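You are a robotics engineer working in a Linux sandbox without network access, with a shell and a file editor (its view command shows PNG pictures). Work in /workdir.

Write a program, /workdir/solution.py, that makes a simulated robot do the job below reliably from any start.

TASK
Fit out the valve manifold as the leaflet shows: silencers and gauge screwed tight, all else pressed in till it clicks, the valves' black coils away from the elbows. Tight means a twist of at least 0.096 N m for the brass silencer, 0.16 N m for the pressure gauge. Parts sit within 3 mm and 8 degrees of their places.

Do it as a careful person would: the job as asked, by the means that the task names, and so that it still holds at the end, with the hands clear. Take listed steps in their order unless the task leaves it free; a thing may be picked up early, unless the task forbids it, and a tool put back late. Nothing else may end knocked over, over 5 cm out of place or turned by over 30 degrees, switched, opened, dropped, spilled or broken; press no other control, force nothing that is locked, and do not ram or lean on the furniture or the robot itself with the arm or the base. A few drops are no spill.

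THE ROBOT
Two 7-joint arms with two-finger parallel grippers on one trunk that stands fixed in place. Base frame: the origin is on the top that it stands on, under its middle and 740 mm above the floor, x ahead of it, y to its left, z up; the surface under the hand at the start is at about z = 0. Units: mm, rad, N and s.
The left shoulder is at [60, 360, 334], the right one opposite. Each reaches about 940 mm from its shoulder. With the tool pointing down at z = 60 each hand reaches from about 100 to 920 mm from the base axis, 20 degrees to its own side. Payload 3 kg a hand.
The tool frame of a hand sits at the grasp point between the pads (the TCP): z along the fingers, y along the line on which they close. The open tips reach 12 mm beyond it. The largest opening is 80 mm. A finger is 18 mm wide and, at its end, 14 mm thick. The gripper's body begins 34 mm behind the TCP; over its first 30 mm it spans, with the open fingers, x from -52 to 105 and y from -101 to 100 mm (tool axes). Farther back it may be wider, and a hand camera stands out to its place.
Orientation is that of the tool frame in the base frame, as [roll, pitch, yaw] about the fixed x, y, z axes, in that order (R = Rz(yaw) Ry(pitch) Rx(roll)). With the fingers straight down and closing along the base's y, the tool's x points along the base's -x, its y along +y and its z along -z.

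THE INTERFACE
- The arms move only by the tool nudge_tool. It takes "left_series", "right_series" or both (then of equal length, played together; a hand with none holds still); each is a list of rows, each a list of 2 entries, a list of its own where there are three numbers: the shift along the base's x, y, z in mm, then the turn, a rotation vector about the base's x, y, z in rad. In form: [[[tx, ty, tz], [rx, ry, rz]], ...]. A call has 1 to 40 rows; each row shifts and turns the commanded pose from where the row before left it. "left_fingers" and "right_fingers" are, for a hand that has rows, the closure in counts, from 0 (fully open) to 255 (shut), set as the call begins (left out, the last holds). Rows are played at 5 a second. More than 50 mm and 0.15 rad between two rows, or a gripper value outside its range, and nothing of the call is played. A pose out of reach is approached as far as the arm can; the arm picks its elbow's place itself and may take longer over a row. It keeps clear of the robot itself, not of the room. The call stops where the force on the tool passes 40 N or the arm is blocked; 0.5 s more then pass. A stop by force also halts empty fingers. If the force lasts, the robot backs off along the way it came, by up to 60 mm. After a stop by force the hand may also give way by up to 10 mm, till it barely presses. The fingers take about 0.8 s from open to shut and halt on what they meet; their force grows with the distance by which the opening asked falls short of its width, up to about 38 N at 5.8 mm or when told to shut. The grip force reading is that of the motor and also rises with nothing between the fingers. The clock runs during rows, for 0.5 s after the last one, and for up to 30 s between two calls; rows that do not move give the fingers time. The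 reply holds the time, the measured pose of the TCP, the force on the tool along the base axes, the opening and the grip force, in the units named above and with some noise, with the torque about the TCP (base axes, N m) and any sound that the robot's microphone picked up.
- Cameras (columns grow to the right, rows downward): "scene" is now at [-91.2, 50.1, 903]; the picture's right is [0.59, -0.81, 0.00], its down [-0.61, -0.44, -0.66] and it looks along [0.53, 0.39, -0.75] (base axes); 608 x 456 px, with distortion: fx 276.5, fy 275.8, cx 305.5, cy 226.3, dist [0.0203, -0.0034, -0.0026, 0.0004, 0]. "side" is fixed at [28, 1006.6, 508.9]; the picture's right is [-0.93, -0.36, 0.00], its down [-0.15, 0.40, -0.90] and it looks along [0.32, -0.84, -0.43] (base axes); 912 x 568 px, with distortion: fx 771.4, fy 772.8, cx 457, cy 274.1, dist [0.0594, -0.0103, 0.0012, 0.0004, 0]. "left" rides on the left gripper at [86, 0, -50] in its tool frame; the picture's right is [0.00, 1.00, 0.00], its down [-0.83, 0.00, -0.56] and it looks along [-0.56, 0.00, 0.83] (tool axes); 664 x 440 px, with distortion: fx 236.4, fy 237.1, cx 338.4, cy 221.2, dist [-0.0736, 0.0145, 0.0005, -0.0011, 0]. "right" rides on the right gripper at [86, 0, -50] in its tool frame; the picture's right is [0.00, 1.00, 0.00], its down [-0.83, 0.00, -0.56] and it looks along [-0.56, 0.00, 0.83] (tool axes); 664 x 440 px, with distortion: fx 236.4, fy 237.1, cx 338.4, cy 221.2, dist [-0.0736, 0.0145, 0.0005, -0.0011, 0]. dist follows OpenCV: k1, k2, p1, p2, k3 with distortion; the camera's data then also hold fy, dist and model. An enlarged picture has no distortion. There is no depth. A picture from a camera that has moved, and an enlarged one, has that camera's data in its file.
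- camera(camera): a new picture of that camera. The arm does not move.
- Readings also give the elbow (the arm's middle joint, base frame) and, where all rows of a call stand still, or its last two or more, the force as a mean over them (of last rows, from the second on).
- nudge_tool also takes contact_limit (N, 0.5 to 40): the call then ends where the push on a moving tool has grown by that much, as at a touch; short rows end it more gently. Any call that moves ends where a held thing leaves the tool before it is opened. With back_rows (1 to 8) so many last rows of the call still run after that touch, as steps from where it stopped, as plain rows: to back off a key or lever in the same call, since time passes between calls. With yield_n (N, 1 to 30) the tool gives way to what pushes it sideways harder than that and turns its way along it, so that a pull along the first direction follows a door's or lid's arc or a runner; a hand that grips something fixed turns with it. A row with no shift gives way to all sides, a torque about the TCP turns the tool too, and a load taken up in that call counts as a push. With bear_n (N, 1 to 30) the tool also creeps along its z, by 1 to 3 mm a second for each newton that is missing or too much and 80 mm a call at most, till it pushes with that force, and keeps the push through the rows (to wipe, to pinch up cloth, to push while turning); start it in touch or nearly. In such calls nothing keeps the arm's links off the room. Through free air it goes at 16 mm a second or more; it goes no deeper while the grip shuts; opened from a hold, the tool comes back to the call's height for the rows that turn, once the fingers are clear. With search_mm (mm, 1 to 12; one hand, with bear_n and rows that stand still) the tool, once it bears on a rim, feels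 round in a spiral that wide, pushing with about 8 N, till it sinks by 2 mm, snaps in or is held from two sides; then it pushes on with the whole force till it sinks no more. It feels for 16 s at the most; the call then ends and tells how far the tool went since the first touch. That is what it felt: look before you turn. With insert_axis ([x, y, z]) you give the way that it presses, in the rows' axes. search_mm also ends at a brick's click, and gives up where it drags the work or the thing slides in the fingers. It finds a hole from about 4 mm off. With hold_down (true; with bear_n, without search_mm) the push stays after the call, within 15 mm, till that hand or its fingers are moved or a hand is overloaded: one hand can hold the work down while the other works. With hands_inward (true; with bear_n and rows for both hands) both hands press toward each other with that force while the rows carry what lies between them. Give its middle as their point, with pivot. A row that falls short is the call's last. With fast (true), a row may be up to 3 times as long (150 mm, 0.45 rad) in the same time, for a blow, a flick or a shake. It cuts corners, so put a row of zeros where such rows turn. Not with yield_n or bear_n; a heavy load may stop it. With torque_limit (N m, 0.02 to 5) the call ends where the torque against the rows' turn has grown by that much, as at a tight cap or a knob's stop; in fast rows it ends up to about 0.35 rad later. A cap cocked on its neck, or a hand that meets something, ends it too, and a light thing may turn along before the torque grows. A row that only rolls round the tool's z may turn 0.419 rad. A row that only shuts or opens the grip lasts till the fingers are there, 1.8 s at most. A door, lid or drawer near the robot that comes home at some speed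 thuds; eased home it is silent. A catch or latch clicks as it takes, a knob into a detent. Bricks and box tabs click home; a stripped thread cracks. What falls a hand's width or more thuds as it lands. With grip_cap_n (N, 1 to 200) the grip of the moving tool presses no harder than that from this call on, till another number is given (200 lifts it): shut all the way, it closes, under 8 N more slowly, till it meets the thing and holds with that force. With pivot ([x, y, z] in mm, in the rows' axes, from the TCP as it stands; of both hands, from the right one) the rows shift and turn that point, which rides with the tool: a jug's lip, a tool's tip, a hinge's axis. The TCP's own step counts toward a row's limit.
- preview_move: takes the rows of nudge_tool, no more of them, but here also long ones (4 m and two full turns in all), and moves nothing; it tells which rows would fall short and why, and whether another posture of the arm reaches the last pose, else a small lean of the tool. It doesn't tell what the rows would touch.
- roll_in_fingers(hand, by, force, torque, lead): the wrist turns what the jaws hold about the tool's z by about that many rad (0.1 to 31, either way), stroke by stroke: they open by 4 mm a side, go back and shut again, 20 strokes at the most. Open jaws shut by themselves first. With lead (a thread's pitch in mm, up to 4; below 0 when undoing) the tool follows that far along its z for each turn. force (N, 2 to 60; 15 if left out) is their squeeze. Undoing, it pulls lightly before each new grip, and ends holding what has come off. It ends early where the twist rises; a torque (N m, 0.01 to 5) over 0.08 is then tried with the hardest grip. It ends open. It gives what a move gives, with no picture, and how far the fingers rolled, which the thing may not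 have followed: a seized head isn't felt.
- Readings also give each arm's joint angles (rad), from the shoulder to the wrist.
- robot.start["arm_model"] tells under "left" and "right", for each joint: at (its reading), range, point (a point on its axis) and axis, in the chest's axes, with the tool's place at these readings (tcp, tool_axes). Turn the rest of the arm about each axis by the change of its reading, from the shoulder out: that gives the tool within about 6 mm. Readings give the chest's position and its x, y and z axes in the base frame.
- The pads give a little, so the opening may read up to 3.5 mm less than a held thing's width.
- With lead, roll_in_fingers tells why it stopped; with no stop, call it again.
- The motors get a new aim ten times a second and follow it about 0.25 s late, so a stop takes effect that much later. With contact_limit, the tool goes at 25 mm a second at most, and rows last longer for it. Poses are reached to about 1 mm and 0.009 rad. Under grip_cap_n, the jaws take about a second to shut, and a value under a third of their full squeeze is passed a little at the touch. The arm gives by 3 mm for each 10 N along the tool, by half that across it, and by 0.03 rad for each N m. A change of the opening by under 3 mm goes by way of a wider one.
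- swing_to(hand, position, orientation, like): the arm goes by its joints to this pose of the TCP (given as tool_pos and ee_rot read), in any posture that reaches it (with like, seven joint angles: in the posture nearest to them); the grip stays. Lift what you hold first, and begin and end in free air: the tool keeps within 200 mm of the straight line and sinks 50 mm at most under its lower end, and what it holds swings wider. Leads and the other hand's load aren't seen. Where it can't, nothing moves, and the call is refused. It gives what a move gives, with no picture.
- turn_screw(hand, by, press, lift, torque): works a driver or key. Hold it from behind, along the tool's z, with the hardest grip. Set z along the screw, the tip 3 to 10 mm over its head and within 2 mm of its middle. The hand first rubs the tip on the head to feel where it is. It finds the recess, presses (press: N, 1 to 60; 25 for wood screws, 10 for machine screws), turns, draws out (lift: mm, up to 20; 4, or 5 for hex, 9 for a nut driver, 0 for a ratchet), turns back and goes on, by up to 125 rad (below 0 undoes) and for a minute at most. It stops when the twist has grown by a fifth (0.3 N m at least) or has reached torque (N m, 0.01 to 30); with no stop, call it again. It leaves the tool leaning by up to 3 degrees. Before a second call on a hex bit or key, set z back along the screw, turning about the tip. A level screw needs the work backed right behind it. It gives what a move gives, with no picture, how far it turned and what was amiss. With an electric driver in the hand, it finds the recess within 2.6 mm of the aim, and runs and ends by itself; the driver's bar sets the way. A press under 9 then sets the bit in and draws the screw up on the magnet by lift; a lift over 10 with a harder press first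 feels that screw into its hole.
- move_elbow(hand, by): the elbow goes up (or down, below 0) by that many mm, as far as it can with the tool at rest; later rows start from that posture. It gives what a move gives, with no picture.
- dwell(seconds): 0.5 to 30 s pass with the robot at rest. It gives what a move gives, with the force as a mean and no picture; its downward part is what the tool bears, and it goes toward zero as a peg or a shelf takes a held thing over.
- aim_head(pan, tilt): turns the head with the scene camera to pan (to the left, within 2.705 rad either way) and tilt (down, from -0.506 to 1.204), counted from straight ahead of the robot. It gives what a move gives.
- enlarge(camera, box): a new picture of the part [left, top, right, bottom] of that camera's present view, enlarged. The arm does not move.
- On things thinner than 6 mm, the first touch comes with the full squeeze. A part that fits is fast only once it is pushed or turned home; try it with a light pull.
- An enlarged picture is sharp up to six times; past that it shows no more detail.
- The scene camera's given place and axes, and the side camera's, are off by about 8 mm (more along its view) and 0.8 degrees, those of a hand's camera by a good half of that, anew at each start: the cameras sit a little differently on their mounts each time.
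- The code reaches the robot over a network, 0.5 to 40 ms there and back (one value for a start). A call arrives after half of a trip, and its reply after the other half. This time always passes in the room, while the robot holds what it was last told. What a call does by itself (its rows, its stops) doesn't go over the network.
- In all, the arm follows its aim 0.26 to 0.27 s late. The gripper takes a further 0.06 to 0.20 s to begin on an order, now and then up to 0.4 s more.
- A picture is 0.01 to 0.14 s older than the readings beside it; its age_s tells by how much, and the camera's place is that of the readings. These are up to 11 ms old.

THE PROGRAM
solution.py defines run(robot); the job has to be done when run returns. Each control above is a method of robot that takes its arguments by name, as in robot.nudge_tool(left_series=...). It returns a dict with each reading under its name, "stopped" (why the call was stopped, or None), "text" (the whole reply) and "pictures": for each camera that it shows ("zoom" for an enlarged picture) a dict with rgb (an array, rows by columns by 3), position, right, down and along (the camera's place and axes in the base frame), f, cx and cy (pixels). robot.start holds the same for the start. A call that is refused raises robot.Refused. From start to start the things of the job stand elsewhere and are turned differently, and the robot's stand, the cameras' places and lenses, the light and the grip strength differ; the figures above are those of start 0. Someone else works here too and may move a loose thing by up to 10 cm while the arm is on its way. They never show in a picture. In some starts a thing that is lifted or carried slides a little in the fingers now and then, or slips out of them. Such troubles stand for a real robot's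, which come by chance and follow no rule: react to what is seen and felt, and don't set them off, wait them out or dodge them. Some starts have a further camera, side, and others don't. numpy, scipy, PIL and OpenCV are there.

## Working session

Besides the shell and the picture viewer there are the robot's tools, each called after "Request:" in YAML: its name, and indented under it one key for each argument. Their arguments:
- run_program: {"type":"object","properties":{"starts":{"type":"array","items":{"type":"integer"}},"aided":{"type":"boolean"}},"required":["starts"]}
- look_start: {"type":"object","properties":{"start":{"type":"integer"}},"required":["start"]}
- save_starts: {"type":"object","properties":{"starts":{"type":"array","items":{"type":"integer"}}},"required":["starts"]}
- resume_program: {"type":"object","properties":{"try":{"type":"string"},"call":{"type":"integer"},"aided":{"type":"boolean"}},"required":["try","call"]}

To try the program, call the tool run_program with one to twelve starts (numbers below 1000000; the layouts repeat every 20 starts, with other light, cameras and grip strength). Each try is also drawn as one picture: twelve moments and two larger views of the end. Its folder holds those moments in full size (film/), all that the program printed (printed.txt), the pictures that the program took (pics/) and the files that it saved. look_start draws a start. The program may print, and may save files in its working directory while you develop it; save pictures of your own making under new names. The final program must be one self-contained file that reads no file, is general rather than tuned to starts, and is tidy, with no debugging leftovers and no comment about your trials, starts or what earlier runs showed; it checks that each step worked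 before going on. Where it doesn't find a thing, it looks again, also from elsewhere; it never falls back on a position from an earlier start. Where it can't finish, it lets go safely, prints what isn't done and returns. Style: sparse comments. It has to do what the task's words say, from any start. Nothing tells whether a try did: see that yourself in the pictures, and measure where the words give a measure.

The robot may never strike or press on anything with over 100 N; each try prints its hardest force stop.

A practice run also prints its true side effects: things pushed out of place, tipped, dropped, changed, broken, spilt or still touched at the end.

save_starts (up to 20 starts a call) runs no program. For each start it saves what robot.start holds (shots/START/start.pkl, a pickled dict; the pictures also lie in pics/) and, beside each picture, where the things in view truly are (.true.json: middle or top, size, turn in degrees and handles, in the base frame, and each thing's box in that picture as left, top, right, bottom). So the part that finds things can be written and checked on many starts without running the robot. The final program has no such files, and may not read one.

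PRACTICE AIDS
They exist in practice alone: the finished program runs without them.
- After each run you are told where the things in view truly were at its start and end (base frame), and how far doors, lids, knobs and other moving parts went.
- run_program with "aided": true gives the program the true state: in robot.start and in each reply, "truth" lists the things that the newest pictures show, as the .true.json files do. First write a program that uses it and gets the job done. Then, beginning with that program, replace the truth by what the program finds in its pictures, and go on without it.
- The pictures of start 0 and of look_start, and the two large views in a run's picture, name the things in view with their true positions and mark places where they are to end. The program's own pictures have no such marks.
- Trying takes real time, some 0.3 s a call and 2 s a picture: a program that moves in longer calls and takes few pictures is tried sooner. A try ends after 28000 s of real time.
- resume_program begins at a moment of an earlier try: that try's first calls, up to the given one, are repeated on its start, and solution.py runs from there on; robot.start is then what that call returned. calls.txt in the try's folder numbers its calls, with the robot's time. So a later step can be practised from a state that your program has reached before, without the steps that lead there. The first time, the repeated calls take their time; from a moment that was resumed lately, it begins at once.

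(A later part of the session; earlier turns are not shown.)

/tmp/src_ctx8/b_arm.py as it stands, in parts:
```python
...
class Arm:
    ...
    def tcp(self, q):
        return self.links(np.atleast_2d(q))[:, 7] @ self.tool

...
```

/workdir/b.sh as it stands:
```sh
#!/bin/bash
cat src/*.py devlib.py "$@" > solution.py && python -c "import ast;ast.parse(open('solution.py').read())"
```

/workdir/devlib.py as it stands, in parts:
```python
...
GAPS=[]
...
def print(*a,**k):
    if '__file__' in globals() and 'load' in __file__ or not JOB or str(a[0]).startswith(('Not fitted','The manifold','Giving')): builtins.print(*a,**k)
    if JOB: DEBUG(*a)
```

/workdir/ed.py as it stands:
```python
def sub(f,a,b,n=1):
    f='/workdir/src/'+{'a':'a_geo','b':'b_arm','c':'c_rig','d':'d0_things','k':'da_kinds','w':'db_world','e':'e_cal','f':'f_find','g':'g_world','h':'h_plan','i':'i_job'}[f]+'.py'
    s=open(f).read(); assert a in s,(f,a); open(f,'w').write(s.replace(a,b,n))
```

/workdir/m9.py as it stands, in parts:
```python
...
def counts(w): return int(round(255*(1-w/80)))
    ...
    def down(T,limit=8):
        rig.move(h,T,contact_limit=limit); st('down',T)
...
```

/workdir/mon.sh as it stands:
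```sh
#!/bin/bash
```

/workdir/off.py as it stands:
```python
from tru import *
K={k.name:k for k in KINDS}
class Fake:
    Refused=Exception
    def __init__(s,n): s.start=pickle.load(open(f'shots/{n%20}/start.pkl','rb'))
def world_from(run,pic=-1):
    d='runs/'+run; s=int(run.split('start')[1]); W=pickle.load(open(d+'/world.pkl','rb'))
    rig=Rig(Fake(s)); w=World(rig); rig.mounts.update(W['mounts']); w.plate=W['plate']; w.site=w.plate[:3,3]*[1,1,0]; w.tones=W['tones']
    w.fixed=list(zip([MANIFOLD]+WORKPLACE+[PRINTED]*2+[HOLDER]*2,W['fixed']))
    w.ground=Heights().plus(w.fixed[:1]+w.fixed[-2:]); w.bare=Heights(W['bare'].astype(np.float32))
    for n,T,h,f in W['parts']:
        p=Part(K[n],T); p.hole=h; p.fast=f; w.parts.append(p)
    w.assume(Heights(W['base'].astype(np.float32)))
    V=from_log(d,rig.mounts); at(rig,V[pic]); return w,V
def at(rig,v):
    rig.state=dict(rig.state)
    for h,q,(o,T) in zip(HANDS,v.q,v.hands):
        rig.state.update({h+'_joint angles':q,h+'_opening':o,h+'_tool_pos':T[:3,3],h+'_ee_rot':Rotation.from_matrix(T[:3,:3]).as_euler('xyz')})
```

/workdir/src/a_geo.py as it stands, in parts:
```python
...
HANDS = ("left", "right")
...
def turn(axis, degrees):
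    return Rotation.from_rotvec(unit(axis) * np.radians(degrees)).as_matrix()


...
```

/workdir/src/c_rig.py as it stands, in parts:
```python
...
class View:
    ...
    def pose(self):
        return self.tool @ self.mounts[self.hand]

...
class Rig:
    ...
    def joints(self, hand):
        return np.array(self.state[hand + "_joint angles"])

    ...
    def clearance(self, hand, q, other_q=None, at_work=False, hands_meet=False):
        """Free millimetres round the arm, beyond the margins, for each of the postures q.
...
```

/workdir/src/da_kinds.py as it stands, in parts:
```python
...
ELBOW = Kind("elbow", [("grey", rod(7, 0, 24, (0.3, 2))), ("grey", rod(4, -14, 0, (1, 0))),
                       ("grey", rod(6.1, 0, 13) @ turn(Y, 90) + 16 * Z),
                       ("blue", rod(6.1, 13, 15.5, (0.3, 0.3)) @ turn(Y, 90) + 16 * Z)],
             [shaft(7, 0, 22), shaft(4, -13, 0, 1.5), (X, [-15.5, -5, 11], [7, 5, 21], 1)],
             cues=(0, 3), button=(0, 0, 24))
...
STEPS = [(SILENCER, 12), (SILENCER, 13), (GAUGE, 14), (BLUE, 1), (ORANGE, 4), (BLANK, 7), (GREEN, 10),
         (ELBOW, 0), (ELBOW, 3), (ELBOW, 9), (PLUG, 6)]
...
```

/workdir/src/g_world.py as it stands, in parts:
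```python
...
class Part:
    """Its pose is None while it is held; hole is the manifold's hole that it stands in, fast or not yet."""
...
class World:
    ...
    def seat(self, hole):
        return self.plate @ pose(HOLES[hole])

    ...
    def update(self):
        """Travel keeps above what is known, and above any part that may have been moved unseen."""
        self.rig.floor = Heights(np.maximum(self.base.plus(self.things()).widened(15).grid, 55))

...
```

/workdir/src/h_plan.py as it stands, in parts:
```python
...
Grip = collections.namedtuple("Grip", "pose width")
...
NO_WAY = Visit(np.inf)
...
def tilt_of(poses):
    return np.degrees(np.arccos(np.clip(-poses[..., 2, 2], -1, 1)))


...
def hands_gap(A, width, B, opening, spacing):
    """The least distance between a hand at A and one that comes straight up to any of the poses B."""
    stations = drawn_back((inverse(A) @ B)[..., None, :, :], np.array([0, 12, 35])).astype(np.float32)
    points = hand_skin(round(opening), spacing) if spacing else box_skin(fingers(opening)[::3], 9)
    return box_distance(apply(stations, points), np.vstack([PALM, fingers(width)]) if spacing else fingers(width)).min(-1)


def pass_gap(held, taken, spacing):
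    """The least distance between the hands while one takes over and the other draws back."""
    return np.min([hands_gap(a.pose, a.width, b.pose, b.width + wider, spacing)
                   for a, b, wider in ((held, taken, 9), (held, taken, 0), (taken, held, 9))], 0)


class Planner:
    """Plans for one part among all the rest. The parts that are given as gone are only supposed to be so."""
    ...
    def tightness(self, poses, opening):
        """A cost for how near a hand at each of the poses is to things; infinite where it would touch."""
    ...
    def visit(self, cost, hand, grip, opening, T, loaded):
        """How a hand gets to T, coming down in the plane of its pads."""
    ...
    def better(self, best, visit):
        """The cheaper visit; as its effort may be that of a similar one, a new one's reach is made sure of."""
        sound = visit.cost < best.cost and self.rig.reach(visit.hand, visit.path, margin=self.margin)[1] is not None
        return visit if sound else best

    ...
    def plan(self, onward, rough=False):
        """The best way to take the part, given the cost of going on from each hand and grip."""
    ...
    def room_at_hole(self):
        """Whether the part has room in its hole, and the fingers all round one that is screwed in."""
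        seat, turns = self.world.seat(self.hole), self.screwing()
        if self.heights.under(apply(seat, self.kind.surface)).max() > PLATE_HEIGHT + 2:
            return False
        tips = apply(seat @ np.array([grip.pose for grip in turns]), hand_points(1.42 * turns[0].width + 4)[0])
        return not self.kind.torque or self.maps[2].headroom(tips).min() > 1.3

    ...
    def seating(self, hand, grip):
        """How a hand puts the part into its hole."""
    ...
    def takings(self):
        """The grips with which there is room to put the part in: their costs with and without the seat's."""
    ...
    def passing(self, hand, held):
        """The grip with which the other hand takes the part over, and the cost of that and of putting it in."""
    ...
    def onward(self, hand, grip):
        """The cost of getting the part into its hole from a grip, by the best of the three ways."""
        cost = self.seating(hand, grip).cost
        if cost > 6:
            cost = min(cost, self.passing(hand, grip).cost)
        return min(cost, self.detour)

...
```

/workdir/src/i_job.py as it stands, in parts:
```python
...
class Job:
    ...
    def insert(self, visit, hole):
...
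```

```bash
cd /workdir && cat o1.txt o2.txt; python3 - <<'E'
from off import *
w,V=world_from('028_start41',177); rig=w.rig
print(rig.joints('left'),rig.joints('right'))
for h in HANDS:
  for q in ([-0.41,0.19,0.86,2.12,-0.36,1.34,-2.11],[-0.47,0.24,0.95,2.16,-0.38,1.36,-2.17],[-0.64,0.38,1.22,2.26,-0.46,1.42,-2.34],[-0.05,-0.17,0.46,1.51,-0.12,1.39,-0.98],[-0.49,0.11,0.9,2.07,-0.25,1.48,-1.95]):
    rig.clearance(h,np.array([q])); print(h,rig.arms[h].tcp(np.array(q))[0,:3,3],np.ravel(GAPS))
E
```

```text
plug    | up 2.8 21s rw16 (1.5/inf) ssssssss | side 11.5 8s lw14 (inf/inf) XXXXXXXX | top 11.3 40s lw14 (inf/inf) XXXXXXXX
elbow   | up 1.8 6s rw14 (0.5/inf) ssssssss | side 13.2 7s lw14 (inf/inf) XXXXXXXX | lean 11.3 4s lw14 (inf/inf) XXXXXXXX
gauge   | up 0.4 11s rw42 (0.0/inf) ssssssss | side 4.5 80s lw42 (inf/3.0) pppppppp | top 3.0 302s lw42 (inf/3.0) pppppppp | lean 6.3 56s rw42 (5.4/inf) ssssssss
blanki  | up 1.2 4s rw56 (0.0/inf) ssssssss | side 9.4 18s lw56 (inf/6.5) pppppppp | top 3.7 20s lw18 (inf/3.7) pppppppp
elbow   | up 0.7 2s rw14 (0.3/inf) ssssssss | side 13.2 8s lw14 (inf/inf) XXXXXXXX | lean 11.3 4s lw14 (inf/inf) XXXXXXXX
[ 0.39 -0.44  0.01  0.94  0.02  1.31 -0.01] [ 1.15  0.88  0.09  1.38 -0.09  0.89 -0.33]
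left [507.34 205.12 238.19] [168.98 282.56 569.35  44.66  53.42  88.66 151.51  17.21  71.86]
left [482.42 199.44 215.68] [164.59 255.52 560.81  41.54  43.17  76.76 148.46  13.53  57.37]
left [418.28 179.38 184.87] [152.69 215.13 528.29  30.6   11.89  48.26 140.75  51.51  36.77]
left [566.41 140.86 665.54] [218.93 287.56 557.72  52.53  95.99 215.42 173.59 455.83 422.29]
left [498.84 219.83 283.55] [175.47 288.4  576.34  47.07  75.86  68.91 157.05  91.36  76.09]
right [ 507.34 -204.96  238.24] [168.93 282.55  48.81  64.22 222.8  416.72 534.78  17.   722.42]
right [ 482.42 -199.26  215.72] [164.55 255.5   41.98  75.78 226.97 389.28 544.61  13.32 736.54]
right [ 418.28 -179.19  184.91] [152.64 215.11  17.81    inf 240.19 308.67 571.65  59.07 736.08]
right [ 566.39 -140.74  665.58] [218.9  287.56  70.83    inf 150.87 419.43 303.88 490.44 378.23]
right [ 498.84 -219.67  283.6 ] [175.43 288.4   52.02  52.99 210.24 421.43 521.45  91.15 688.98]
```

```bash
cd /workdir && kill -- -$(cat /tmp/bash_jobs.1000/ffb2b9f9626e/pid); python3 - <<'E'
from ed import sub
sub('h','if cost + 0.8 * least > best.cost:','if cost + 0.8 * least + 0.8 > best.cost:')
E
cat > /tmp/v1.py <<'E'
import sys; sys.path.insert(0,'/workdir')
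from off import *
w,V=world_from('028_start44'); w.known=w.base; spot=w.site+[60,-250,0]
for k,S in ((8,pose(7*Z,turn(X,90))),(10,pose(7*Z,turn(X,87))),(10,pose(22*Z,turn(X,180)))):
    kind,hole=STEPS[k]; w.parts=[]
    for kk,hh in STEPS[:k]:
        q=Part(kk,w.seat(hh)); q.hole=hh; q.fast=True; w.parts.append(q)
    p=Part(kind,pose(spot,turn(Z,30))@S); w.parts.append(p); w.update()
    P=Planner(w,p,hole); print('takings',[(round(r,1),g.width,g.pose[:3,3].round(1).tolist(),round(tilt_of(g.pose))) for r,c,g in P.takings[:40:3]])
    picks=P.picks(False); print(len(picks)); n=0
    for c,g,o in picks:
        if g.width>8 and k==8: continue
        opts=[t[2] for t in P.takings]
        if kind.repeat<360:
            yaw=np.degrees(np.arctan2(g.pose[1,1],g.pose[0,1])); opts=[Grip(pose(R=turn(Z,yaw+a))@t.pose,t.width) for t in opts[:25] for a in range(0,360,30)]
        opts=[t for t in opts if t.pose[:3,2]@g.pose[:3,2]<0.4]
        if not opts: continue
        G=np.array([[hands_gap(a.pose,a.width,b.pose,b.width+wd,0) for a,b,wd in ((g,t,9),(g,t,0),(t,g,9))] for t in opts]); i=G.min(1).argmax()
        if G[i].min()>1.5 and n<8: n+=1; print(round(c,1),g.width,g.pose[:3,3],g.pose[:3,2],G[i],opts[i].pose[:3,3],opts[i].pose[:3,2],pass_gap(g,opts[i],4))
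E
python3 /tmp/v1.py 2>&1 | cut -c1-700
```

```text
Still running in the background as job /tmp/bash_jobs.1000/aa6f4151ef7f (pid 13523).
```

```bash
cd /workdir && python3 - <<'E'
from ed import sub
sub('h','''        best, least = NO_WAY, np.inf
        for cost, grip, opening in self.picks(rough)[:250]:
            if cost + 0.8 * least + 0.8 > best.cost:
                break
''','''        best, least = NO_WAY, 4 if onward else self.detour + 2 * rough
        for cost, grip, opening in self.picks(rough)[:600]:
            if cost + least + 0.5 > best.cost:
                break
''')
sub('h','''                if visit.cost < best.cost:
                    total = visit.cost + onward(hand, grip)
                    least = min(least, total - cost)
                    best = self.better(best, visit._replace(cost=total))
        return best
''','''                if visit.cost + least < best.cost:
                    rest = self.onward(hand, grip) if onward else least
                    least = min(least, rest)
                    best = self.better(best, visit._replace(cost=visit.cost + rest))
        return best
''')
sub('h','''    def plan(self, onward, rough=False):
        """The best way to take the part, given the cost of going on from each hand and grip."""
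''','''    def plan(self, onward, rough=False):
        """The best way to take the part, so as to go onward with it to its hole or else to put it down."""
''')
sub('h','''        cost = self.seating(hand, grip).cost
        if cost > 6:
            cost = min(cost, self.passing(hand, grip).cost)
        return min(cost, self.detour)
''','''        T = pose(R=turn(Z, -yaw_of(grip.pose) * (self.kind.repeat < 360))) @ grip.pose
        key = hand, grip.width, (T.round(1) + 0).tobytes()
        if key not in self.prospects:
            cost = self.seating(hand, grip).cost
            self.prospects[key] = min(cost, self.passing(hand, grip).cost if cost > 6 else cost, self.detour)
        return self.prospects[key]
''')
sub('h','self.efforts = {}','self.efforts, self.prospects = {}, {}')
sub('h','''        if self.hole is None:
            exact = self.plan(lambda *_: self.detour)
        elif self.room_at_hole() and self.takings:
            exact = self.plan(self.onward)
        else:
            return NO_WAY, False
        rough = self.plan(lambda *_: self.detour + 2, True) if''','''        if self.hole is not None and not (self.room_at_hole() and self.takings):
            return NO_WAY, False
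        exact = self.plan(onward=self.hole is not None)
        rough = self.plan(onward=False, rough=True) if''')
sub('h','''def drawn_back(''','''def yaw_of(poses):
    """The way along which the fingers close."""
    return np.degrees(np.arctan2(poses[..., 1, 1], poses[..., 0, 1]))


def drawn_back(''')
sub('h','''            yaws = np.degrees(np.arctan2(poses[:, 0, 1, 1], poses[:, 0, 0, 1]))
            poses = pose(R=[[turn(Z, a - yaw) for a in range(0, 360, 30)] for yaw in yaws]) @ poses
''','''            poses = pose(R=[[turn(Z, a - yaw) for a in range(0, 360, 30)] for yaw in yaw_of(poses[:, 0])]) @ poses
''')
sub('h','''            yaw = np.degrees(np.arctan2(held.pose[1, 1], held.pose[0, 1]))
            options = [(rank, cost, Grip(pose(R=turn(Z, yaw + a)) @ grip.pose, grip.width))
''','''            options = [(rank, cost, Grip(pose(R=turn(Z, yaw_of(held.pose) + a)) @ grip.pose, grip.width))
''')
sub('h','1.6 + 1.4 * self.reserve','1.6 + 1.3 * self.reserve')
E
(timeout 550 python3 robust.py 028_start44 10,1,4,6 > o1.txt 2>&1 & timeout 550 python3 robust.py 028_start44 8,2,5,9 > o2.txt 2>&1; wait); cat o1.txt o2.txt
```

```text
plug    | up 4.0 12s lw16 (3.1/inf) ssssssss | side 11.5 15s lw14 (inf/inf) XXXXXXXX | top 7.6 50s lw14 (inf/6.3) pppppppp
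silenc  | up 1.9 6s lw18 (1.9/inf) ssssssss | side 7.0 23s lw21 (inf/3.4) pppppppp | top 5.5 6s lw21 (inf/3.4) pppppppp
orange  | up 2.1 3s lw56 (1.7/inf) ssssssss | side 5.1 3s lw56 (inf/4.5) pppppppp | top 3.6 1s lw18 (inf/3.6) pppppppp
green   | up 3.3 3s lw56 (2.9/inf) ssssssss | side 4.0 4s lw56 (inf/3.4) pppppppp | top 3.7 2s lw18 (inf/3.7) pppppppp
elbow   | up 3.4 8s lw14 (2.5/inf) ssssssss | side 13.2 11s lw14 (inf/inf) XXXXXXXX | lean 11.3 5s lw14 (inf/inf) XXXXXXXX
gauge   | up 1.3 7s lw42 (1.3/inf) ssssssss | side 5.6 54s lw42 (inf/4.8) pppppppp | top 3.0 4s lw42 (inf/3.0) pppppppp | lean 6.3 33s rw42 (5.4/inf) ssssssss
blanki  | up 2.0 3s lw56 (1.5/inf) ssssssss | side 9.4 20s lw56 (inf/6.5) pppppppp | top 3.7 1s lw18 (inf/3.7) pppppppp
elbow   | up 0.7 2s rw14 (0.3/inf) ssssssss | side 13.2 11s lw14 (inf/inf) XXXXXXXX | lean 11.3 5s lw14 (inf/inf) XXXXXXXX
```

```bash
cd /workdir && python3 - <<'E'
from ed import sub
sub('h','if visit.cost + least < best.cost:','if visit.cost + 0.5 * least < best.cost:')
E
cat > /tmp/v1.py <<'E'
import sys; sys.path.insert(0,'/workdir')
from off import *
w,V=world_from('028_start44'); w.known=w.base; spot=w.site+[60,-250,0]
for k,S in ((8,pose(7*Z,turn(X,90))),(10,pose(7*Z,turn(X,87))),(8,stl:=pose(-(ELBOW.hull@turn(Y,69).T)[:,2].min()*Z,turn(Y,69)))):
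    kind,hole=STEPS[k]; w.parts=[]
    for kk,hh in STEPS[:k]:
        q=Part(kk,w.seat(hh)); q.hole=hh; q.fast=True; w.parts.append(q)
    p=Part(kind,pose(spot,turn(Z,30))@S); w.parts.append(p); w.update()
    P=Planner(w,p,hole); picks=P.picks(False); print(kind.name,len(picks),collections.Counter(int(g.width) for c,g,o in picks)); out=[]
    for c,g,o in picks:
        v=P.visit(c,'left',g,o,p.pose@g.pose,False); b=P.passing('left',g)
        out.append((v.cost+b.cost,c,v.cost,b.cost,g.width,g.pose[:3,3],g.pose[:3,2],o))
    for o in sorted(out,key=first)[:4]+[o for o in out if o[4]==8][:3]: print(*[np.round(x,1) for x in o])
E
timeout 500 python3 -u /tmp/v1.py 2>&1 | cut -c1-300
```

```text
elbow 28 Counter({8: 11, 22: 9, 14: 8})
7.1 2.2 2.2 4.8 14 [ 0.   6.6 -1.5] [-0. -1.  0.] 27.0
7.1 2.3 2.3 4.8 14 [ 0.   7.7 -1.5] [-0. -1.  0.] 27.0
9.0 4.5 4.6 4.4 8 [  0.    6.6 -11.5] [-0. -1.  0.] 21.0
9.1 4.6 4.6 4.4 8 [  0.    7.7 -11.5] [-0. -1.  0.] 21.0
inf 3.0 3.0 inf 8 [  0.    6.6 -11.5] [-0. -1. -0.] 21.0
inf 3.1 3.1 inf 8 [  0.    7.7 -11.5] [-0. -1. -0.] 21.0
inf 3.6 3.6 inf 8 [  0.    6.6 -14. ] [-0. -1. -0.] 21.0
plug 84 Counter({16: 61, 14: 23})
inf 0.5 0.5 inf 14 [0.  6.7 6.5] [-0. -1.  0.] 27.0
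inf 0.5 0.5 inf 14 [0.  6.7 6.5] [-0. -1. -0.] 27.0
inf 0.5 0.5 inf 16 [ 0.   6.3 15. ] [-0. -1.  0.] 29.0
inf 0.5 0.5 inf 16 [ 0.   6.3 15. ] [-0. -1. -0.] 29.0
elbow 96 Counter({14: 96})
inf 0.2 0.3 inf 14 [-3.6  0.  12. ] [ 1.   0.  -0.3] 27.0
inf 0.2 0.3 inf 14 [-3.6  0.  12. ] [ 1.  -0.  -0.3] 27.0
inf 0.2 0.3 inf 14 [-3.6  0.  12. ] [ 1.  -0.  -0.3] 27.0
inf 0.2 0.3 inf 14 [-3.6  0.  12. ] [ 1.  -0.  -0.3] 27.0
```

```bash
cd /workdir && python3 - <<'E'
from ed import sub
sub('h','''            key = (T[:3, :3].round(1) + 0).tobytes(), standing and T[2, 3] // 3.5
''','''            sideways = found[k].width, round(found[k].pose[:3, 3] @ found[k].pose[:3, 0])
            key = (T[:3, :3].round(1) + 0).tobytes(), rough or (T[2, 3] // 3.5 if standing else sideways)
''')
sub('h','if counts[key] <= (1 if standing else 2 if rough else 12):','if counts[key] <= (1 if standing and not rough else 2):')
E
timeout 500 python3 -u /tmp/v1.py 2>&1 | cut -c1-300
```

```text
elbow 28 Counter({8: 11, 22: 9, 14: 8})
7.1 2.2 2.2 4.8 14 [ 0.   6.6 -1.5] [-0. -1.  0.] 27.0
7.1 2.3 2.3 4.8 14 [ 0.   7.7 -1.5] [-0. -1.  0.] 27.0
9.0 4.5 4.6 4.4 8 [  0.    6.6 -11.5] [-0. -1.  0.] 21.0
9.1 4.6 4.6 4.4 8 [  0.    7.7 -11.5] [-0. -1.  0.] 21.0
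inf 3.0 3.0 inf 8 [  0.    6.6 -11.5] [-0. -1. -0.] 21.0
inf 3.1 3.1 inf 8 [  0.    7.7 -11.5] [-0. -1. -0.] 21.0
inf 3.6 3.6 inf 8 [  0.    6.6 -14. ] [-0. -1. -0.] 21.0
plug 125 Counter({16: 77, 14: 39, 8: 9})
8.3 2.2 2.2 6.1 14 [ 0.   7.1 -1. ] [-0. -1.  0.] 27.0
8.3 2.2 2.2 6.1 14 [ 0.   7.7 -1. ] [-0. -1.  0.] 27.0
8.4 1.7 1.7 6.7 14 [0.  7.  1.5] [-0. -1.  0.] 27.0
8.4 1.7 1.7 6.7 14 [0.  7.7 1.5] [-0. -1.  0.] 27.0
inf 3.4 3.4 inf 8 [  0.    7.6 -10.5] [-0. -1. -0.] 21.0
inf 3.4 3.5 inf 8 [  0.    7.7 -10.5] [-0. -1. -0.] 21.0
inf 4.0 4.0 inf 8 [  0.    7.8 -13. ] [-0. -1. -0.] 21.0
elbow 128 Counter({14: 128})
8.5 2.3 2.4 6.2 14 [-6.6  0.  -0.2] [ 1.   0.  -0.3] 27.0
8.5 2.3 2.4 6.2 14 [-6.6  0.  -0.2] [ 1.  -0.  -0.3] 27.0
9.4 2.3 2.4 6.9 14 [-7.8  0.   1. ] [ 1. -0. -0.] 27.0
9.4 2.3 2.4 6.9 14 [-7.8  0.   1. ] [ 1. -0. -0.] 27.0
```

```bash
cd /workdir && python3 - <<'E'
from ed import sub
sub('h','''        best = NO_WAY
        for cost, spot in self.spots:
            if cost + 0.5 > best.cost:
                break
            turns = np.array([turn(Z, yaw) @ stance for yaw in range(0, 360, 30)])
''','''        best, turns = NO_WAY, np.array([turn(Z, yaw) @ stance for yaw in range(0, 360, 30)])
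        # A part that has to be put down again and again is turned differently each time.
        variety = np.random.default_rng(self.part.moves).random(len(turns)) * min(2 * self.part.moves, 4)
        for cost, spot in self.spots:
            if cost + 0.5 > best.cost:
                break
''')
sub('h','zip(poses, self.tightness(poses, grip.width + 10)):','zip(poses, self.tightness(poses, grip.width + 10) + variety):')
E
(timeout 550 python3 robust.py 028_start44 10,6,1 > o1.txt 2>&1 & timeout 550 python3 robust.py 028_start40 8,10,9,5 > o2.txt 2>&1; wait); cat o1.txt o2.txt; ./b.sh; nohup ./mon.sh > /tmp/mon.txt 2>&1 &
```

```text
plug    | up 2.8 12s rw16 (1.5/inf) ssssssss | side 9.6 25s lw14 (inf/7.0) pppppppp | top 7.6 39s lw14 (inf/6.3) pppppppp
green   | up 0.9 5s rw18 (0.0/inf) ssssssss | side 9.7 8s lw46 (inf/4.4) pppppppp | top 3.7 4s lw18 (inf/3.7) pppppppp
silenc  | up 0.5 7s rw18 (0.1/inf) ssssssss | side 7.0 19s lw21 (inf/3.4) pppppppp | top 5.5 35s lw18 (inf/4.5) pppppppp
elbow   | up 2.4 7s rw14 (1.5/inf) ssssssss | side 13.2 10s rw14 (inf/inf) XXXXXXXX | lean 9.2 8s lw14 (inf/6.4) pppppppp
plug    | up 2.4 12s rw16 (1.5/inf) ssssssss | side 8.3 35s lw14 (inf/6.0) pppppppp | top 7.6 48s lw14 (inf/6.2) pppppppp
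elbow   | up 0.0 2s rw14 (0.0/inf) ssssssss | side 14.3 2s rw22 (inf/inf) XXXXXXXX | lean 11.2 4s rw14 (inf/inf) XXXXXXXX
blanki  | up 1.0 3s rw56 (0.2/inf) ssssssss | side 9.5 12s lw56 (inf/6.5) pppppppp | top 4.5 2s lw18 (inf/3.7) pppppppp
```

```bash
cd /workdir && ls && ./b.sh && wc -l solution.py && python3 -c "import ast;ast.parse(open('solution.py').read())" && tail -3 /tmp/mon.txt; ps aux | grep -c python
```

```text
D.pkl
b.sh
cal0.py
cal1.py
cal10.py
cal11.py
cal12.py
cal2.py
cal3.py
cal4.py
cal5.py
cal6.py
cal7.py
cal8.py
cal9.py
clut20.pkl
clut21.pkl
clut22.pkl
clut25.pkl
clut28.pkl
clut29.pkl
clut32.pkl
clut33.pkl
clut34.pkl
clut37.pkl
col0.py
col1.py
cols.pkl
dbg1.py
dbg2.py
dbg3.py
debug.txt
det0.py
det1.py
det2.py
det3.py
det4.py
devlib.py
dg
dump.py
ed.py
fixt.py
fixt2.py
found0.pkl
found12.pkl
found13.pkl
found14.pkl
found2.pkl
found20.pkl
found21.pkl
found22.pkl
found25.pkl
found28.pkl
found29.pkl
found32.pkl
found33.pkl
found34.pkl
found37.pkl
found5.pkl
found8.pkl
found9.pkl
kin.py
kin0.py
lib0.py
load.py
m006.pkl
m1.py
m10.py
m11.py
m2.py
m2h.py
m3.py
m4.py
m5.py
m6.py
m7.py
m8.py
m9.py
mem.py
mock.py
mon.sh
mont.py
near20.pkl
near21.pkl
near22.pkl
near25.pkl
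near28.pkl
near29.pkl
near32.pkl
near33.pkl
near34.pkl
near37.pkl
o1.txt
o2.txt
off.py
p0.py
p1.py
p2.py
pics
plan0.py
prep.pkl
prep.py
prof.py
raw.py
robust.py
runs
shape.py
shape2.py
shots
solution.py
src
start0
story.py
t1.py
t2.py
t3.py
t4.py
t5.py
t6.py
t7.py
t8.py
t9.py
tru.py
two.sh
v
x1.py
x2.py
x3.py
x4.py
2372 solution.py
05:05:50 384 3602 1.29 14 14 4 3 3 3 2 1 
2
```

Request:
run_program:
  starts: [48,49,53,54,55,56,57]

```text
start 48: the program ran to its end; ended at 2054 s after 748 calls; force stops 0; side effects: none; picture: runs/029_start48/film.png
truly, at the start (base frame, mm): blue valve middle [332.0, 285.0, 9.0], turned -88.0 degrees; orange valve middle [515.0, 519.0, 27.0], turned -44.0 degrees; green valve middle [422.0, 528.0, 27.0], turned 57.0 degrees; blanking module middle [257.0, 58.0, 15.0], turned -82.0 degrees; elbow connector middle [488.0, -6.0, 19.0], turned -176.0 degrees; elbow connector middle [334.0, 412.0, 19.0], turned 7.0 degrees; elbow connector middle [432.0, 103.0, 25.0], turned 94.0 degrees; stop plug middle [308.0, 13.0, 17.0], turned 82.0 degrees; brass silencer middle [331.0, 80.0, 23.0], turned 70.0 degrees; brass silencer middle [345.0, 216.0, 9.0], turned 24.0 degrees; pressure gauge middle [405.0, 43.0, 33.0], turned -90.0 degrees; valve holder middle [405.0, 375.0, 10.0], turned -90.0 degrees; output flange middle [410.0, -70.0, 7.0], turned -90.0 degrees; leaflet middle [574.0, 250.0, 133.0], turned -90.0 degrees; pin carrier middle [405.0, -165.0, 29.0], turned -75.0 degrees; fitting holder middle [405.0, 125.0, 10.0], turned -90.0 degrees
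truly, at the end (base frame, mm): blue valve middle [264.0, 313.0, 41.0], turned -90.0 degrees; orange valve middle [264.0, 276.0, 41.0], turned -90.0 degrees; green valve middle [264.0, 205.0, 41.0], turned -90.0 degrees; blanking module middle [264.0, 241.0, 29.0], turned -90.0 degrees; elbow connector middle [213.0, 312.0, 31.0], turned -89.0 degrees; elbow connector middle [213.0, 205.0, 31.0], turned -90.0 degrees; elbow connector middle [213.0, 277.0, 31.0], turned -90.0 degrees; stop plug middle [216.0, 241.0, 29.0], turned 52.0 degrees; brass silencer middle [224.0, 359.0, 41.0], turned -111.0 degrees; brass silencer middle [276.0, 359.0, 41.0], turned -31.0 degrees; pressure gauge middle [250.0, 147.0, 39.0], turned 70.0 degrees
truly, parts that move: third main switch turns from 0 (shut) to 90 (open) degrees: 90 at the start, 90 to 90 on the way, 90 at the end
The manifold is fitted out.

start 49: the program ran to its end; ended at 1247 s after 529 calls; force stops 1, the hardest at 40 N; side effects: none; picture: runs/029_start49/film.png
truly, at the start (base frame, mm): blue valve middle [455.0, 299.0, 35.0], turned -90.0 degrees; orange valve middle [417.0, 481.0, 27.0], turned -63.0 degrees; green valve middle [571.0, 467.0, 27.0], turned 120.0 degrees; blanking module middle [248.0, 429.0, 15.0], turned -93.0 degrees; elbow connector middle [377.0, 302.0, 19.0], turned -106.0 degrees; elbow connector middle [300.0, -6.0, 19.0], turned -88.0 degrees; elbow connector middle [559.0, -73.0, 19.0], turned -24.0 degrees; stop plug middle [388.0, 375.0, 17.0], turned 156.0 degrees; brass silencer middle [374.0, 113.0, 23.0], turned 27.0 degrees; brass silencer middle [429.0, -78.0, 23.0], turned 91.0 degrees; pressure gauge middle [371.0, 204.0, 17.0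], turned -49.0 degrees; leaflet middle [609.0, 203.0, 133.0], turned -90.0 degrees; valve holder middle [455.0, 325.0, 10.0], turned -90.0 degrees; fitting holder middle [455.0, 75.0, 10.0], turned -90.0 degrees; output flange middle [460.0, -120.0, 7.0], turned -90.0 degrees; pin carrier middle [455.0, -215.0, 29.0], turned -75.0 degrees
truly, at the end (base frame, mm): blue valve middle [314.0, 263.0, 41.0], turned -90.0 degrees; orange valve middle [314.0, 226.0, 41.0], turned -90.0 degrees; green valve middle [314.0, 155.0, 41.0], turned -90.0 degrees; blanking module middle [314.0, 191.0, 29.0], turned -90.0 degrees; elbow connector middle [263.0, 262.0, 31.0], turned -91.0 degrees; elbow connector middle [263.0, 226.0, 31.0], turned -88.0 degrees; elbow connector middle [263.0, 154.0, 31.0], turned -90.0 degrees; stop plug middle [266.0, 191.0, 29.0], turned -99.0 degrees; brass silencer middle [326.0, 309.0, 41.0], turned 168.0 degrees; brass silencer middle [274.0, 309.0, 41.0], turned -80.0 degrees; pressure gauge middle [300.0, 97.0, 39.0], turned 92.0 degrees
truly, parts that move: third main switch turns from 0 (shut) to 90 (open) degrees: 90 at the start, 90 to 90 on the way, 90 at the end
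The manifold is fitted out.

start 53: the program ran to its end; ended at 1515 s after 580 calls; force stops 0; side effects: none; picture: runs/029_start53/film.png
truly, at the start (base frame, mm): blue valve middle [402.0, 244.0, 35.0], turned -93.0 degrees; orange valve middle [326.0, 381.0, 9.0], turned 132.0 degrees; green valve middle [324.0, 8.0, 27.0], turned 39.0 degrees; blanking module middle [399.0, 192.0, 23.0], turned -93.0 degrees; elbow connector middle [345.0, 133.0, 7.0], turned 113.0 degrees; elbow connector middle [530.0, -99.0, 19.0], turned -29.0 degrees; elbow connector middle [330.0, 85.0, 19.0], turned -177.0 degrees; stop plug middle [328.0, 196.0, 17.0], turned 39.0 degrees; brass silencer middle [380.0, 3.0, 35.0], turned -90.0 degrees; brass silencer middle [336.0, -49.0, 23.0], turned -147.0 degrees; pressure gauge middle [330.0, -102.0, 22.0], turned 78.0 degrees; fitting holder middle [405.0, 25.0, 10.0], turned -90.0 degrees; output flange middle [410.0, -170.0, 7.0], turned -90.0 degrees; third main switch middle [571.0, 542.0, 8.0], turned to 90.0 degrees (shut 0.0, open 90.0); leaflet middle [566.0, 156.0, 133.0], turned -90.0 degrees; pin carrier middle [405.0, -265.0, 29.0], turned -75.0 degrees
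truly, at the end (base frame, mm): blue valve middle [264.0, 212.0, 41.0], turned -90.0 degrees; orange valve middle [264.0, 177.0, 41.0], turned -90.0 degrees; green valve middle [264.0, 105.0, 41.0], turned -90.0 degrees; blanking module middle [264.0, 141.0, 29.0], turned -90.0 degrees; elbow connector middle [213.0, 177.0, 31.0], turned -91.0 degrees; elbow connector middle [213.0, 105.0, 31.0], turned -91.0 degrees; elbow connector middle [213.0, 212.0, 31.0], turned -88.0 degrees; stop plug middle [216.0, 141.0, 29.0], turned -142.0 degrees; brass silencer middle [276.0, 259.0, 41.0], turned 113.0 degrees; brass silencer middle [224.0, 259.0, 41.0], turned -112.0 degrees; pressure gauge middle [250.0, 47.0, 39.0], turned 72.0 degrees
truly, parts that move: third main switch turns from 0 (shut) to 90 (open) degrees: 90 at the start, 90 to 90 on the way, 90 at the end
The manifold is fitted out.

start 54: the program ran to its end; ended at 1373 s after 587 calls; force stops 0; side effects: none; picture: runs/029_start54/film.png
truly, at the start (base frame, mm): blue valve middle [389.0, 137.0, 20.0], turned 0.0 degrees; orange valve middle [292.0, 443.0, 27.0], turned 79.0 degrees; green valve middle [258.0, 330.0, 27.0], turned 19.0 degrees; blanking module middle [478.0, 427.0, 15.0], turned 115.0 degrees; elbow connector middle [224.0, -3.0, 19.0], turned -115.0 degrees; elbow connector middle [328.0, -40.0, 19.0], turned 27.0 degrees; elbow connector middle [369.0, 72.0, 7.0], turned 16.0 degrees; stop plug middle [378.0, 235.0, 17.0], turned 26.0 degrees; brass silencer middle [512.0, -119.0, 23.0], turned -73.0 degrees; brass silencer middle [377.0, 44.0, 23.0], turned -58.0 degrees; pressure gauge middle [455.0, -57.0, 33.0], turned -90.0 degrees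; leaflet middle [625.0, 155.0, 133.0], turned -91.0 degrees; fitting holder middle [455.0, 25.0, 10.0], turned -90.0 degrees; output flange middle [460.0, -170.0, 7.0], turned -90.0 degrees; pin carrier middle [455.0, -265.0, 29.0], turned -75.0 degrees; third main switch middle [620.0, 543.0, 8.0], turned to 90.0 degrees (shut 0.0, open 90.0)
truly, at the end (base frame, mm): blue valve middle [314.0, 213.0, 41.0], turned -90.0 degrees; orange valve middle [314.0, 177.0, 41.0], turned -90.0 degrees; green valve middle [314.0, 105.0, 41.0], turned -90.0 degrees; blanking module middle [314.0, 141.0, 29.0], turned -90.0 degrees; elbow connector middle [263.0, 177.0, 31.0], turned -89.0 degrees; elbow connector middle [263.0, 213.0, 31.0], turned -90.0 degrees; elbow connector middle [263.0, 105.0, 31.0], turned -91.0 degrees; stop plug middle [266.0, 141.0, 29.0], turned 175.0 degrees; brass silencer middle [326.0, 259.0, 41.0], turned -109.0 degrees; brass silencer middle [274.0, 259.0, 41.0], turned 71.0 degrees; pressure gauge middle [300.0, 47.0, 39.0], turned 171.0 degrees
truly, parts that move: third main switch turns from 0 (shut) to 90 (open) degrees: 90 at the start, 90 to 90 on the way, 90 at the end
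The manifold is fitted out.

start 55: the program ran to its end; ended at 1751 s after 696 calls; force stops 0; side effects: none; picture: runs/029_start55/film.png
truly, at the start (base frame, mm): blue valve middle [312.0, 480.0, 27.0], turned 10.0 degrees; orange valve middle [511.0, 459.0, 27.0], turned 170.0 degrees; green valve middle [330.0, 150.0, 27.0], turned -8.0 degrees; blanking module middle [307.0, 403.0, 15.0], turned -39.0 degrees; elbow connector middle [312.0, 273.0, 19.0], turned -160.0 degrees; elbow connector middle [325.0, 335.0, 19.0], turned 44.0 degrees; elbow connector middle [270.0, 4.0, 19.0], turned -28.0 degrees; stop plug middle [222.0, 20.0, 17.0], turned 18.0 degrees; brass silencer middle [438.0, -72.0, 23.0], turned -84.0 degrees; brass silencer middle [386.0, -105.0, 23.0], turned 104.0 degrees; pressure gauge middle [324.0, -59.0, 22.0], turned 20.0 degrees; leaflet middle [569.0, 155.0, 133.0], turned -89.0 degrees; fitting holder middle [405.0, 75.0, 10.0], turned -90.0 degrees; valve holder middle [405.0, 325.0, 10.0], turned -90.0 degrees; output flange middle [407.0, -135.0, 7.0], turned -85.0 degrees; third main switch middle [571.0, 592.0, 8.0], turned to 90.0 degrees (shut 0.0, open 90.0)
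truly, at the end (base frame, mm): blue valve middle [264.0, 263.0, 43.0], turned -90.0 degrees; orange valve middle [264.0, 226.0, 41.0], turned -90.0 degrees; green valve middle [264.0, 155.0, 41.0], turned -90.0 degrees; blanking module middle [264.0, 190.0, 30.0], turned -90.0 degrees; elbow connector middle [213.0, 155.0, 31.0], turned -90.0 degrees; elbow connector middle [213.0, 226.0, 31.0], turned -90.0 degrees; elbow connector middle [213.0, 263.0, 31.0], turned -85.0 degrees; stop plug middle [216.0, 191.0, 29.0], turned -167.0 degrees; brass silencer middle [224.0, 309.0, 41.0], turned 87.0 degrees; brass silencer middle [276.0, 309.0, 41.0], turned 66.0 degrees; pressure gauge middle [250.0, 97.0, 39.0], turned -12.0 degrees
truly, parts that move: third main switch turns from 0 (shut) to 90 (open) degrees: 90 at the start, 90 to 90 on the way, 90 at the end
The manifold is fitted out.

start 56: the program ran to its end; ended at 2368 s after 841 calls; force stops 0; side effects: none; picture: runs/029_start56/film.png
truly, at the start (base frame, mm): blue valve middle [262.0, 352.0, 27.0], turned -34.0 degrees; orange valve middle [307.0, 418.0, 27.0], turned -106.0 degrees; green valve middle [529.0, 421.0, 27.0], turned 79.0 degrees; blanking module middle [332.0, 96.0, 15.0], turned -20.0 degrees; elbow connector middle [315.0, 217.0, 19.0], turned 67.0 degrees; elbow connector middle [453.0, -35.0, 19.0], turned -107.0 degrees; elbow connector middle [154.0, 139.0, 19.0], turned -98.0 degrees; stop plug middle [189.0, 309.0, 17.0], turned -92.0 degrees; brass silencer middle [320.0, -17.0, 23.0], turned 29.0 degrees; brass silencer middle [493.0, -104.0, 23.0], turned -159.0 degrees; pressure gauge middle [352.0, -75.0, 22.0], turned -108.0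 degrees; leaflet middle [574.0, 150.0, 133.0], turned -90.0 degrees; third main switch middle [571.0, 542.0, 8.0], turned to 90.0 degrees (shut 0.0, open 90.0); fitting holder middle [405.0, 25.0, 10.0], turned -90.0 degrees; valve holder middle [405.0, 275.0, 10.0], turned -90.0 degrees; output flange middle [410.0, -170.0, 7.0], turned -90.0 degrees
truly, at the end (base frame, mm): blue valve middle [264.0, 213.0, 41.0], turned -90.0 degrees; orange valve middle [264.0, 177.0, 41.0], turned -90.0 degrees; green valve middle [264.0, 105.0, 41.0], turned -90.0 degrees; blanking module middle [264.0, 141.0, 29.0], turned -90.0 degrees; elbow connector middle [213.0, 105.0, 31.0], turned -90.0 degrees; elbow connector middle [213.0, 212.0, 31.0], turned -89.0 degrees; elbow connector middle [213.0, 177.0, 31.0], turned -90.0 degrees; stop plug middle [189.0, 309.0, 17.0], turned -92.0 degrees; brass silencer middle [276.0, 259.0, 41.0], turned -99.0 degrees; brass silencer middle [224.0, 259.0, 41.0], turned -106.0 degrees; pressure gauge middle [250.0, 47.0, 39.0], turned -40.0 degrees
truly, parts that move: third main switch turns from 0 (shut) to 90 (open) degrees: 90 at the start, 90 to 90 on the way, 90 at the end
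Giving up: the plug could not be fitted.
Not fitted: plug

start 57: the program ran to its end; ended at 1555 s after 677 calls; force stops 0; side effects: none; picture: runs/029_start57/film.png
truly, at the start (base frame, mm): blue valve middle [309.0, 360.0, 27.0], turned -147.0 degrees; orange valve middle [533.0, 437.0, 27.0], turned 72.0 degrees; green valve middle [387.0, 220.0, 9.0], turned -36.0 degrees; blanking module middle [442.0, 425.0, 15.0], turned -118.0 degrees; elbow connector middle [281.0, -100.0, 19.0], turned 59.0 degrees; elbow connector middle [526.0, -143.0, 19.0], turned -35.0 degrees; elbow connector middle [377.0, 144.0, 19.0], turned -140.0 degrees; stop plug middle [366.0, 104.0, 17.0], turned 147.0 degrees; brass silencer middle [384.0, -119.0, 23.0], turned -128.0 degrees; brass silencer middle [389.0, 61.0, 23.0], turned 0.0 degrees; pressure gauge middle [455.0, -113.0, 22.0], turned -47.0 degrees; output flange middle [460.0, -170.0, 7.0], turned -90.0 degrees; leaflet middle [623.0, 158.0, 133.0], turned -91.0 degrees; pin carrier middle [455.0, -265.0, 29.0], turned -75.0 degrees; fitting holder middle [455.0, 25.0, 10.0], turned -90.0 degrees; third main switch middle [620.0, 543.0, 8.0], turned to 90.0 degrees (shut 0.0, open 90.0)
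truly, at the end (base frame, mm): blue valve middle [314.0, 213.0, 41.0], turned -90.0 degrees; orange valve middle [314.0, 177.0, 41.0], turned -90.0 degrees; green valve middle [314.0, 105.0, 41.0], turned -90.0 degrees; blanking module middle [314.0, 141.0, 29.0], turned -90.0 degrees; elbow connector middle [263.0, 177.0, 31.0], turned -90.0 degrees; elbow connector middle [263.0, 105.0, 31.0], turned -90.0 degrees; elbow connector middle [263.0, 213.0, 31.0], turned -98.0 degrees; stop plug middle [266.0, 141.0, 29.0], turned -34.0 degrees; brass silencer middle [326.0, 259.0, 41.0], turned -1.0 degrees; brass silencer middle [274.0, 259.0, 41.0], turned -37.0 degrees; pressure gauge middle [300.0, 47.0, 39.0], turned -129.0 degrees
truly, parts that move: third main switch turns from 0 (shut) to 90 (open) degrees: 90 at the start, 90 to 90 on the way, 90 at the end
The manifold is fitted out.
```

```bash
cd /workdir && cp solution.py /tmp/sol_029.py && python3 story.py 029_start55 029_start56 029_start57 2>&1 | cut -c1-220
```

```text
== 029_start55
 c188 gaug t0 r0 w42 hover-0.87 
 c209 gaug t180 l4 w42 (inf/3) pass (0/inf) in0.9 s3.8 p 
 c269 blue t1 l5 w18 !the part has slipped out of the finger! 
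 c298 blue t0 l4 w18 (3/inf) !no free way for the arm! (7/inf) in2.1 s7.0 click 
 c517 elbo t0 r3 w14 !no free way for the arm! (1/inf) in5.2 click 
 c562 elbo t0 r13 w24 ROUGH put 
== 029_start56
 c434 elbo t0 r6 w14 (2/inf) in1.9 s8.9 click !there is no room for the hand! !there is no room for the hand! !there is no room for the hand! !there is no room for the hand! !there is no room for the hand! !there is no r
 c506 plug t1 l11 w16 !no free way for the arm! 
 c509 plug t1 l15 w16 !no free way for the arm! 
 c510 plug t1 l19 w16 !no free way for the arm! 
 c511 plug t1 l23 w16 !the arm would not swing there! 
 c523 plug t1 l27 w16 !the arm would not swing there! 
 c533 plug t1 l31 w16 !the arm would not swing there! 
 c543 plug t1 l35 w16 !the arm would not swing there! 
 c552 plug t1 l39 w16 !the arm would not swing there! 
 c561 plug t1 l43 w16 !the arm would not swing there! 
 c570 plug t1 l47 w16 !the arm would not swing there! 
 c579 plug t1 l51 w16 !the arm would not swing there! 
 c588 plug t1 l55 w16 !the arm would not swing there! 
 c597 plug t1 l59 w16 !the arm would not swing there! 
 c606 plug t1 l63 w16 !the arm would not swing there! 
 c616 plug t1 l67 w16 !the arm would not swing there! 
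 c625 plug t1 l71 w16 !the arm would not swing there! 
 c635 plug t1 l75 w16 !the arm would not swing there! 
 c645 plug t1 l79 w16 !the arm would not swing there! 
 c655 plug t1 l83 w16 !the arm would not swing there! 
 c665 plug t1 l87 w16 !the arm would not swing there!
== 029_start57
 c176 gaug t0 l0 w42 hover-0.26 
 c200 gaug t90 l8 w42 (inf/3) pass (0/inf) in3.8 p 
 c279 oran t0 l14 w18 !the part has slipped out of the finger! 
 c310 oran t90 l12 w46 (inf/6) pass (1/inf) in4.1 click 
 c361 blan t2 l5 w56 (3/inf) !no free way for the arm! (7/inf) in1.5 s6.8 click 
 c409 gree t89 l6 w56 (inf/inf) put 
 c440 gree t89 l4 w56 (inf/3) pass (3/inf) (0/inf) (0/inf) in1.5 s4.2 click 
 c564 elbo t0 l13 w24 ROUGH put 
```

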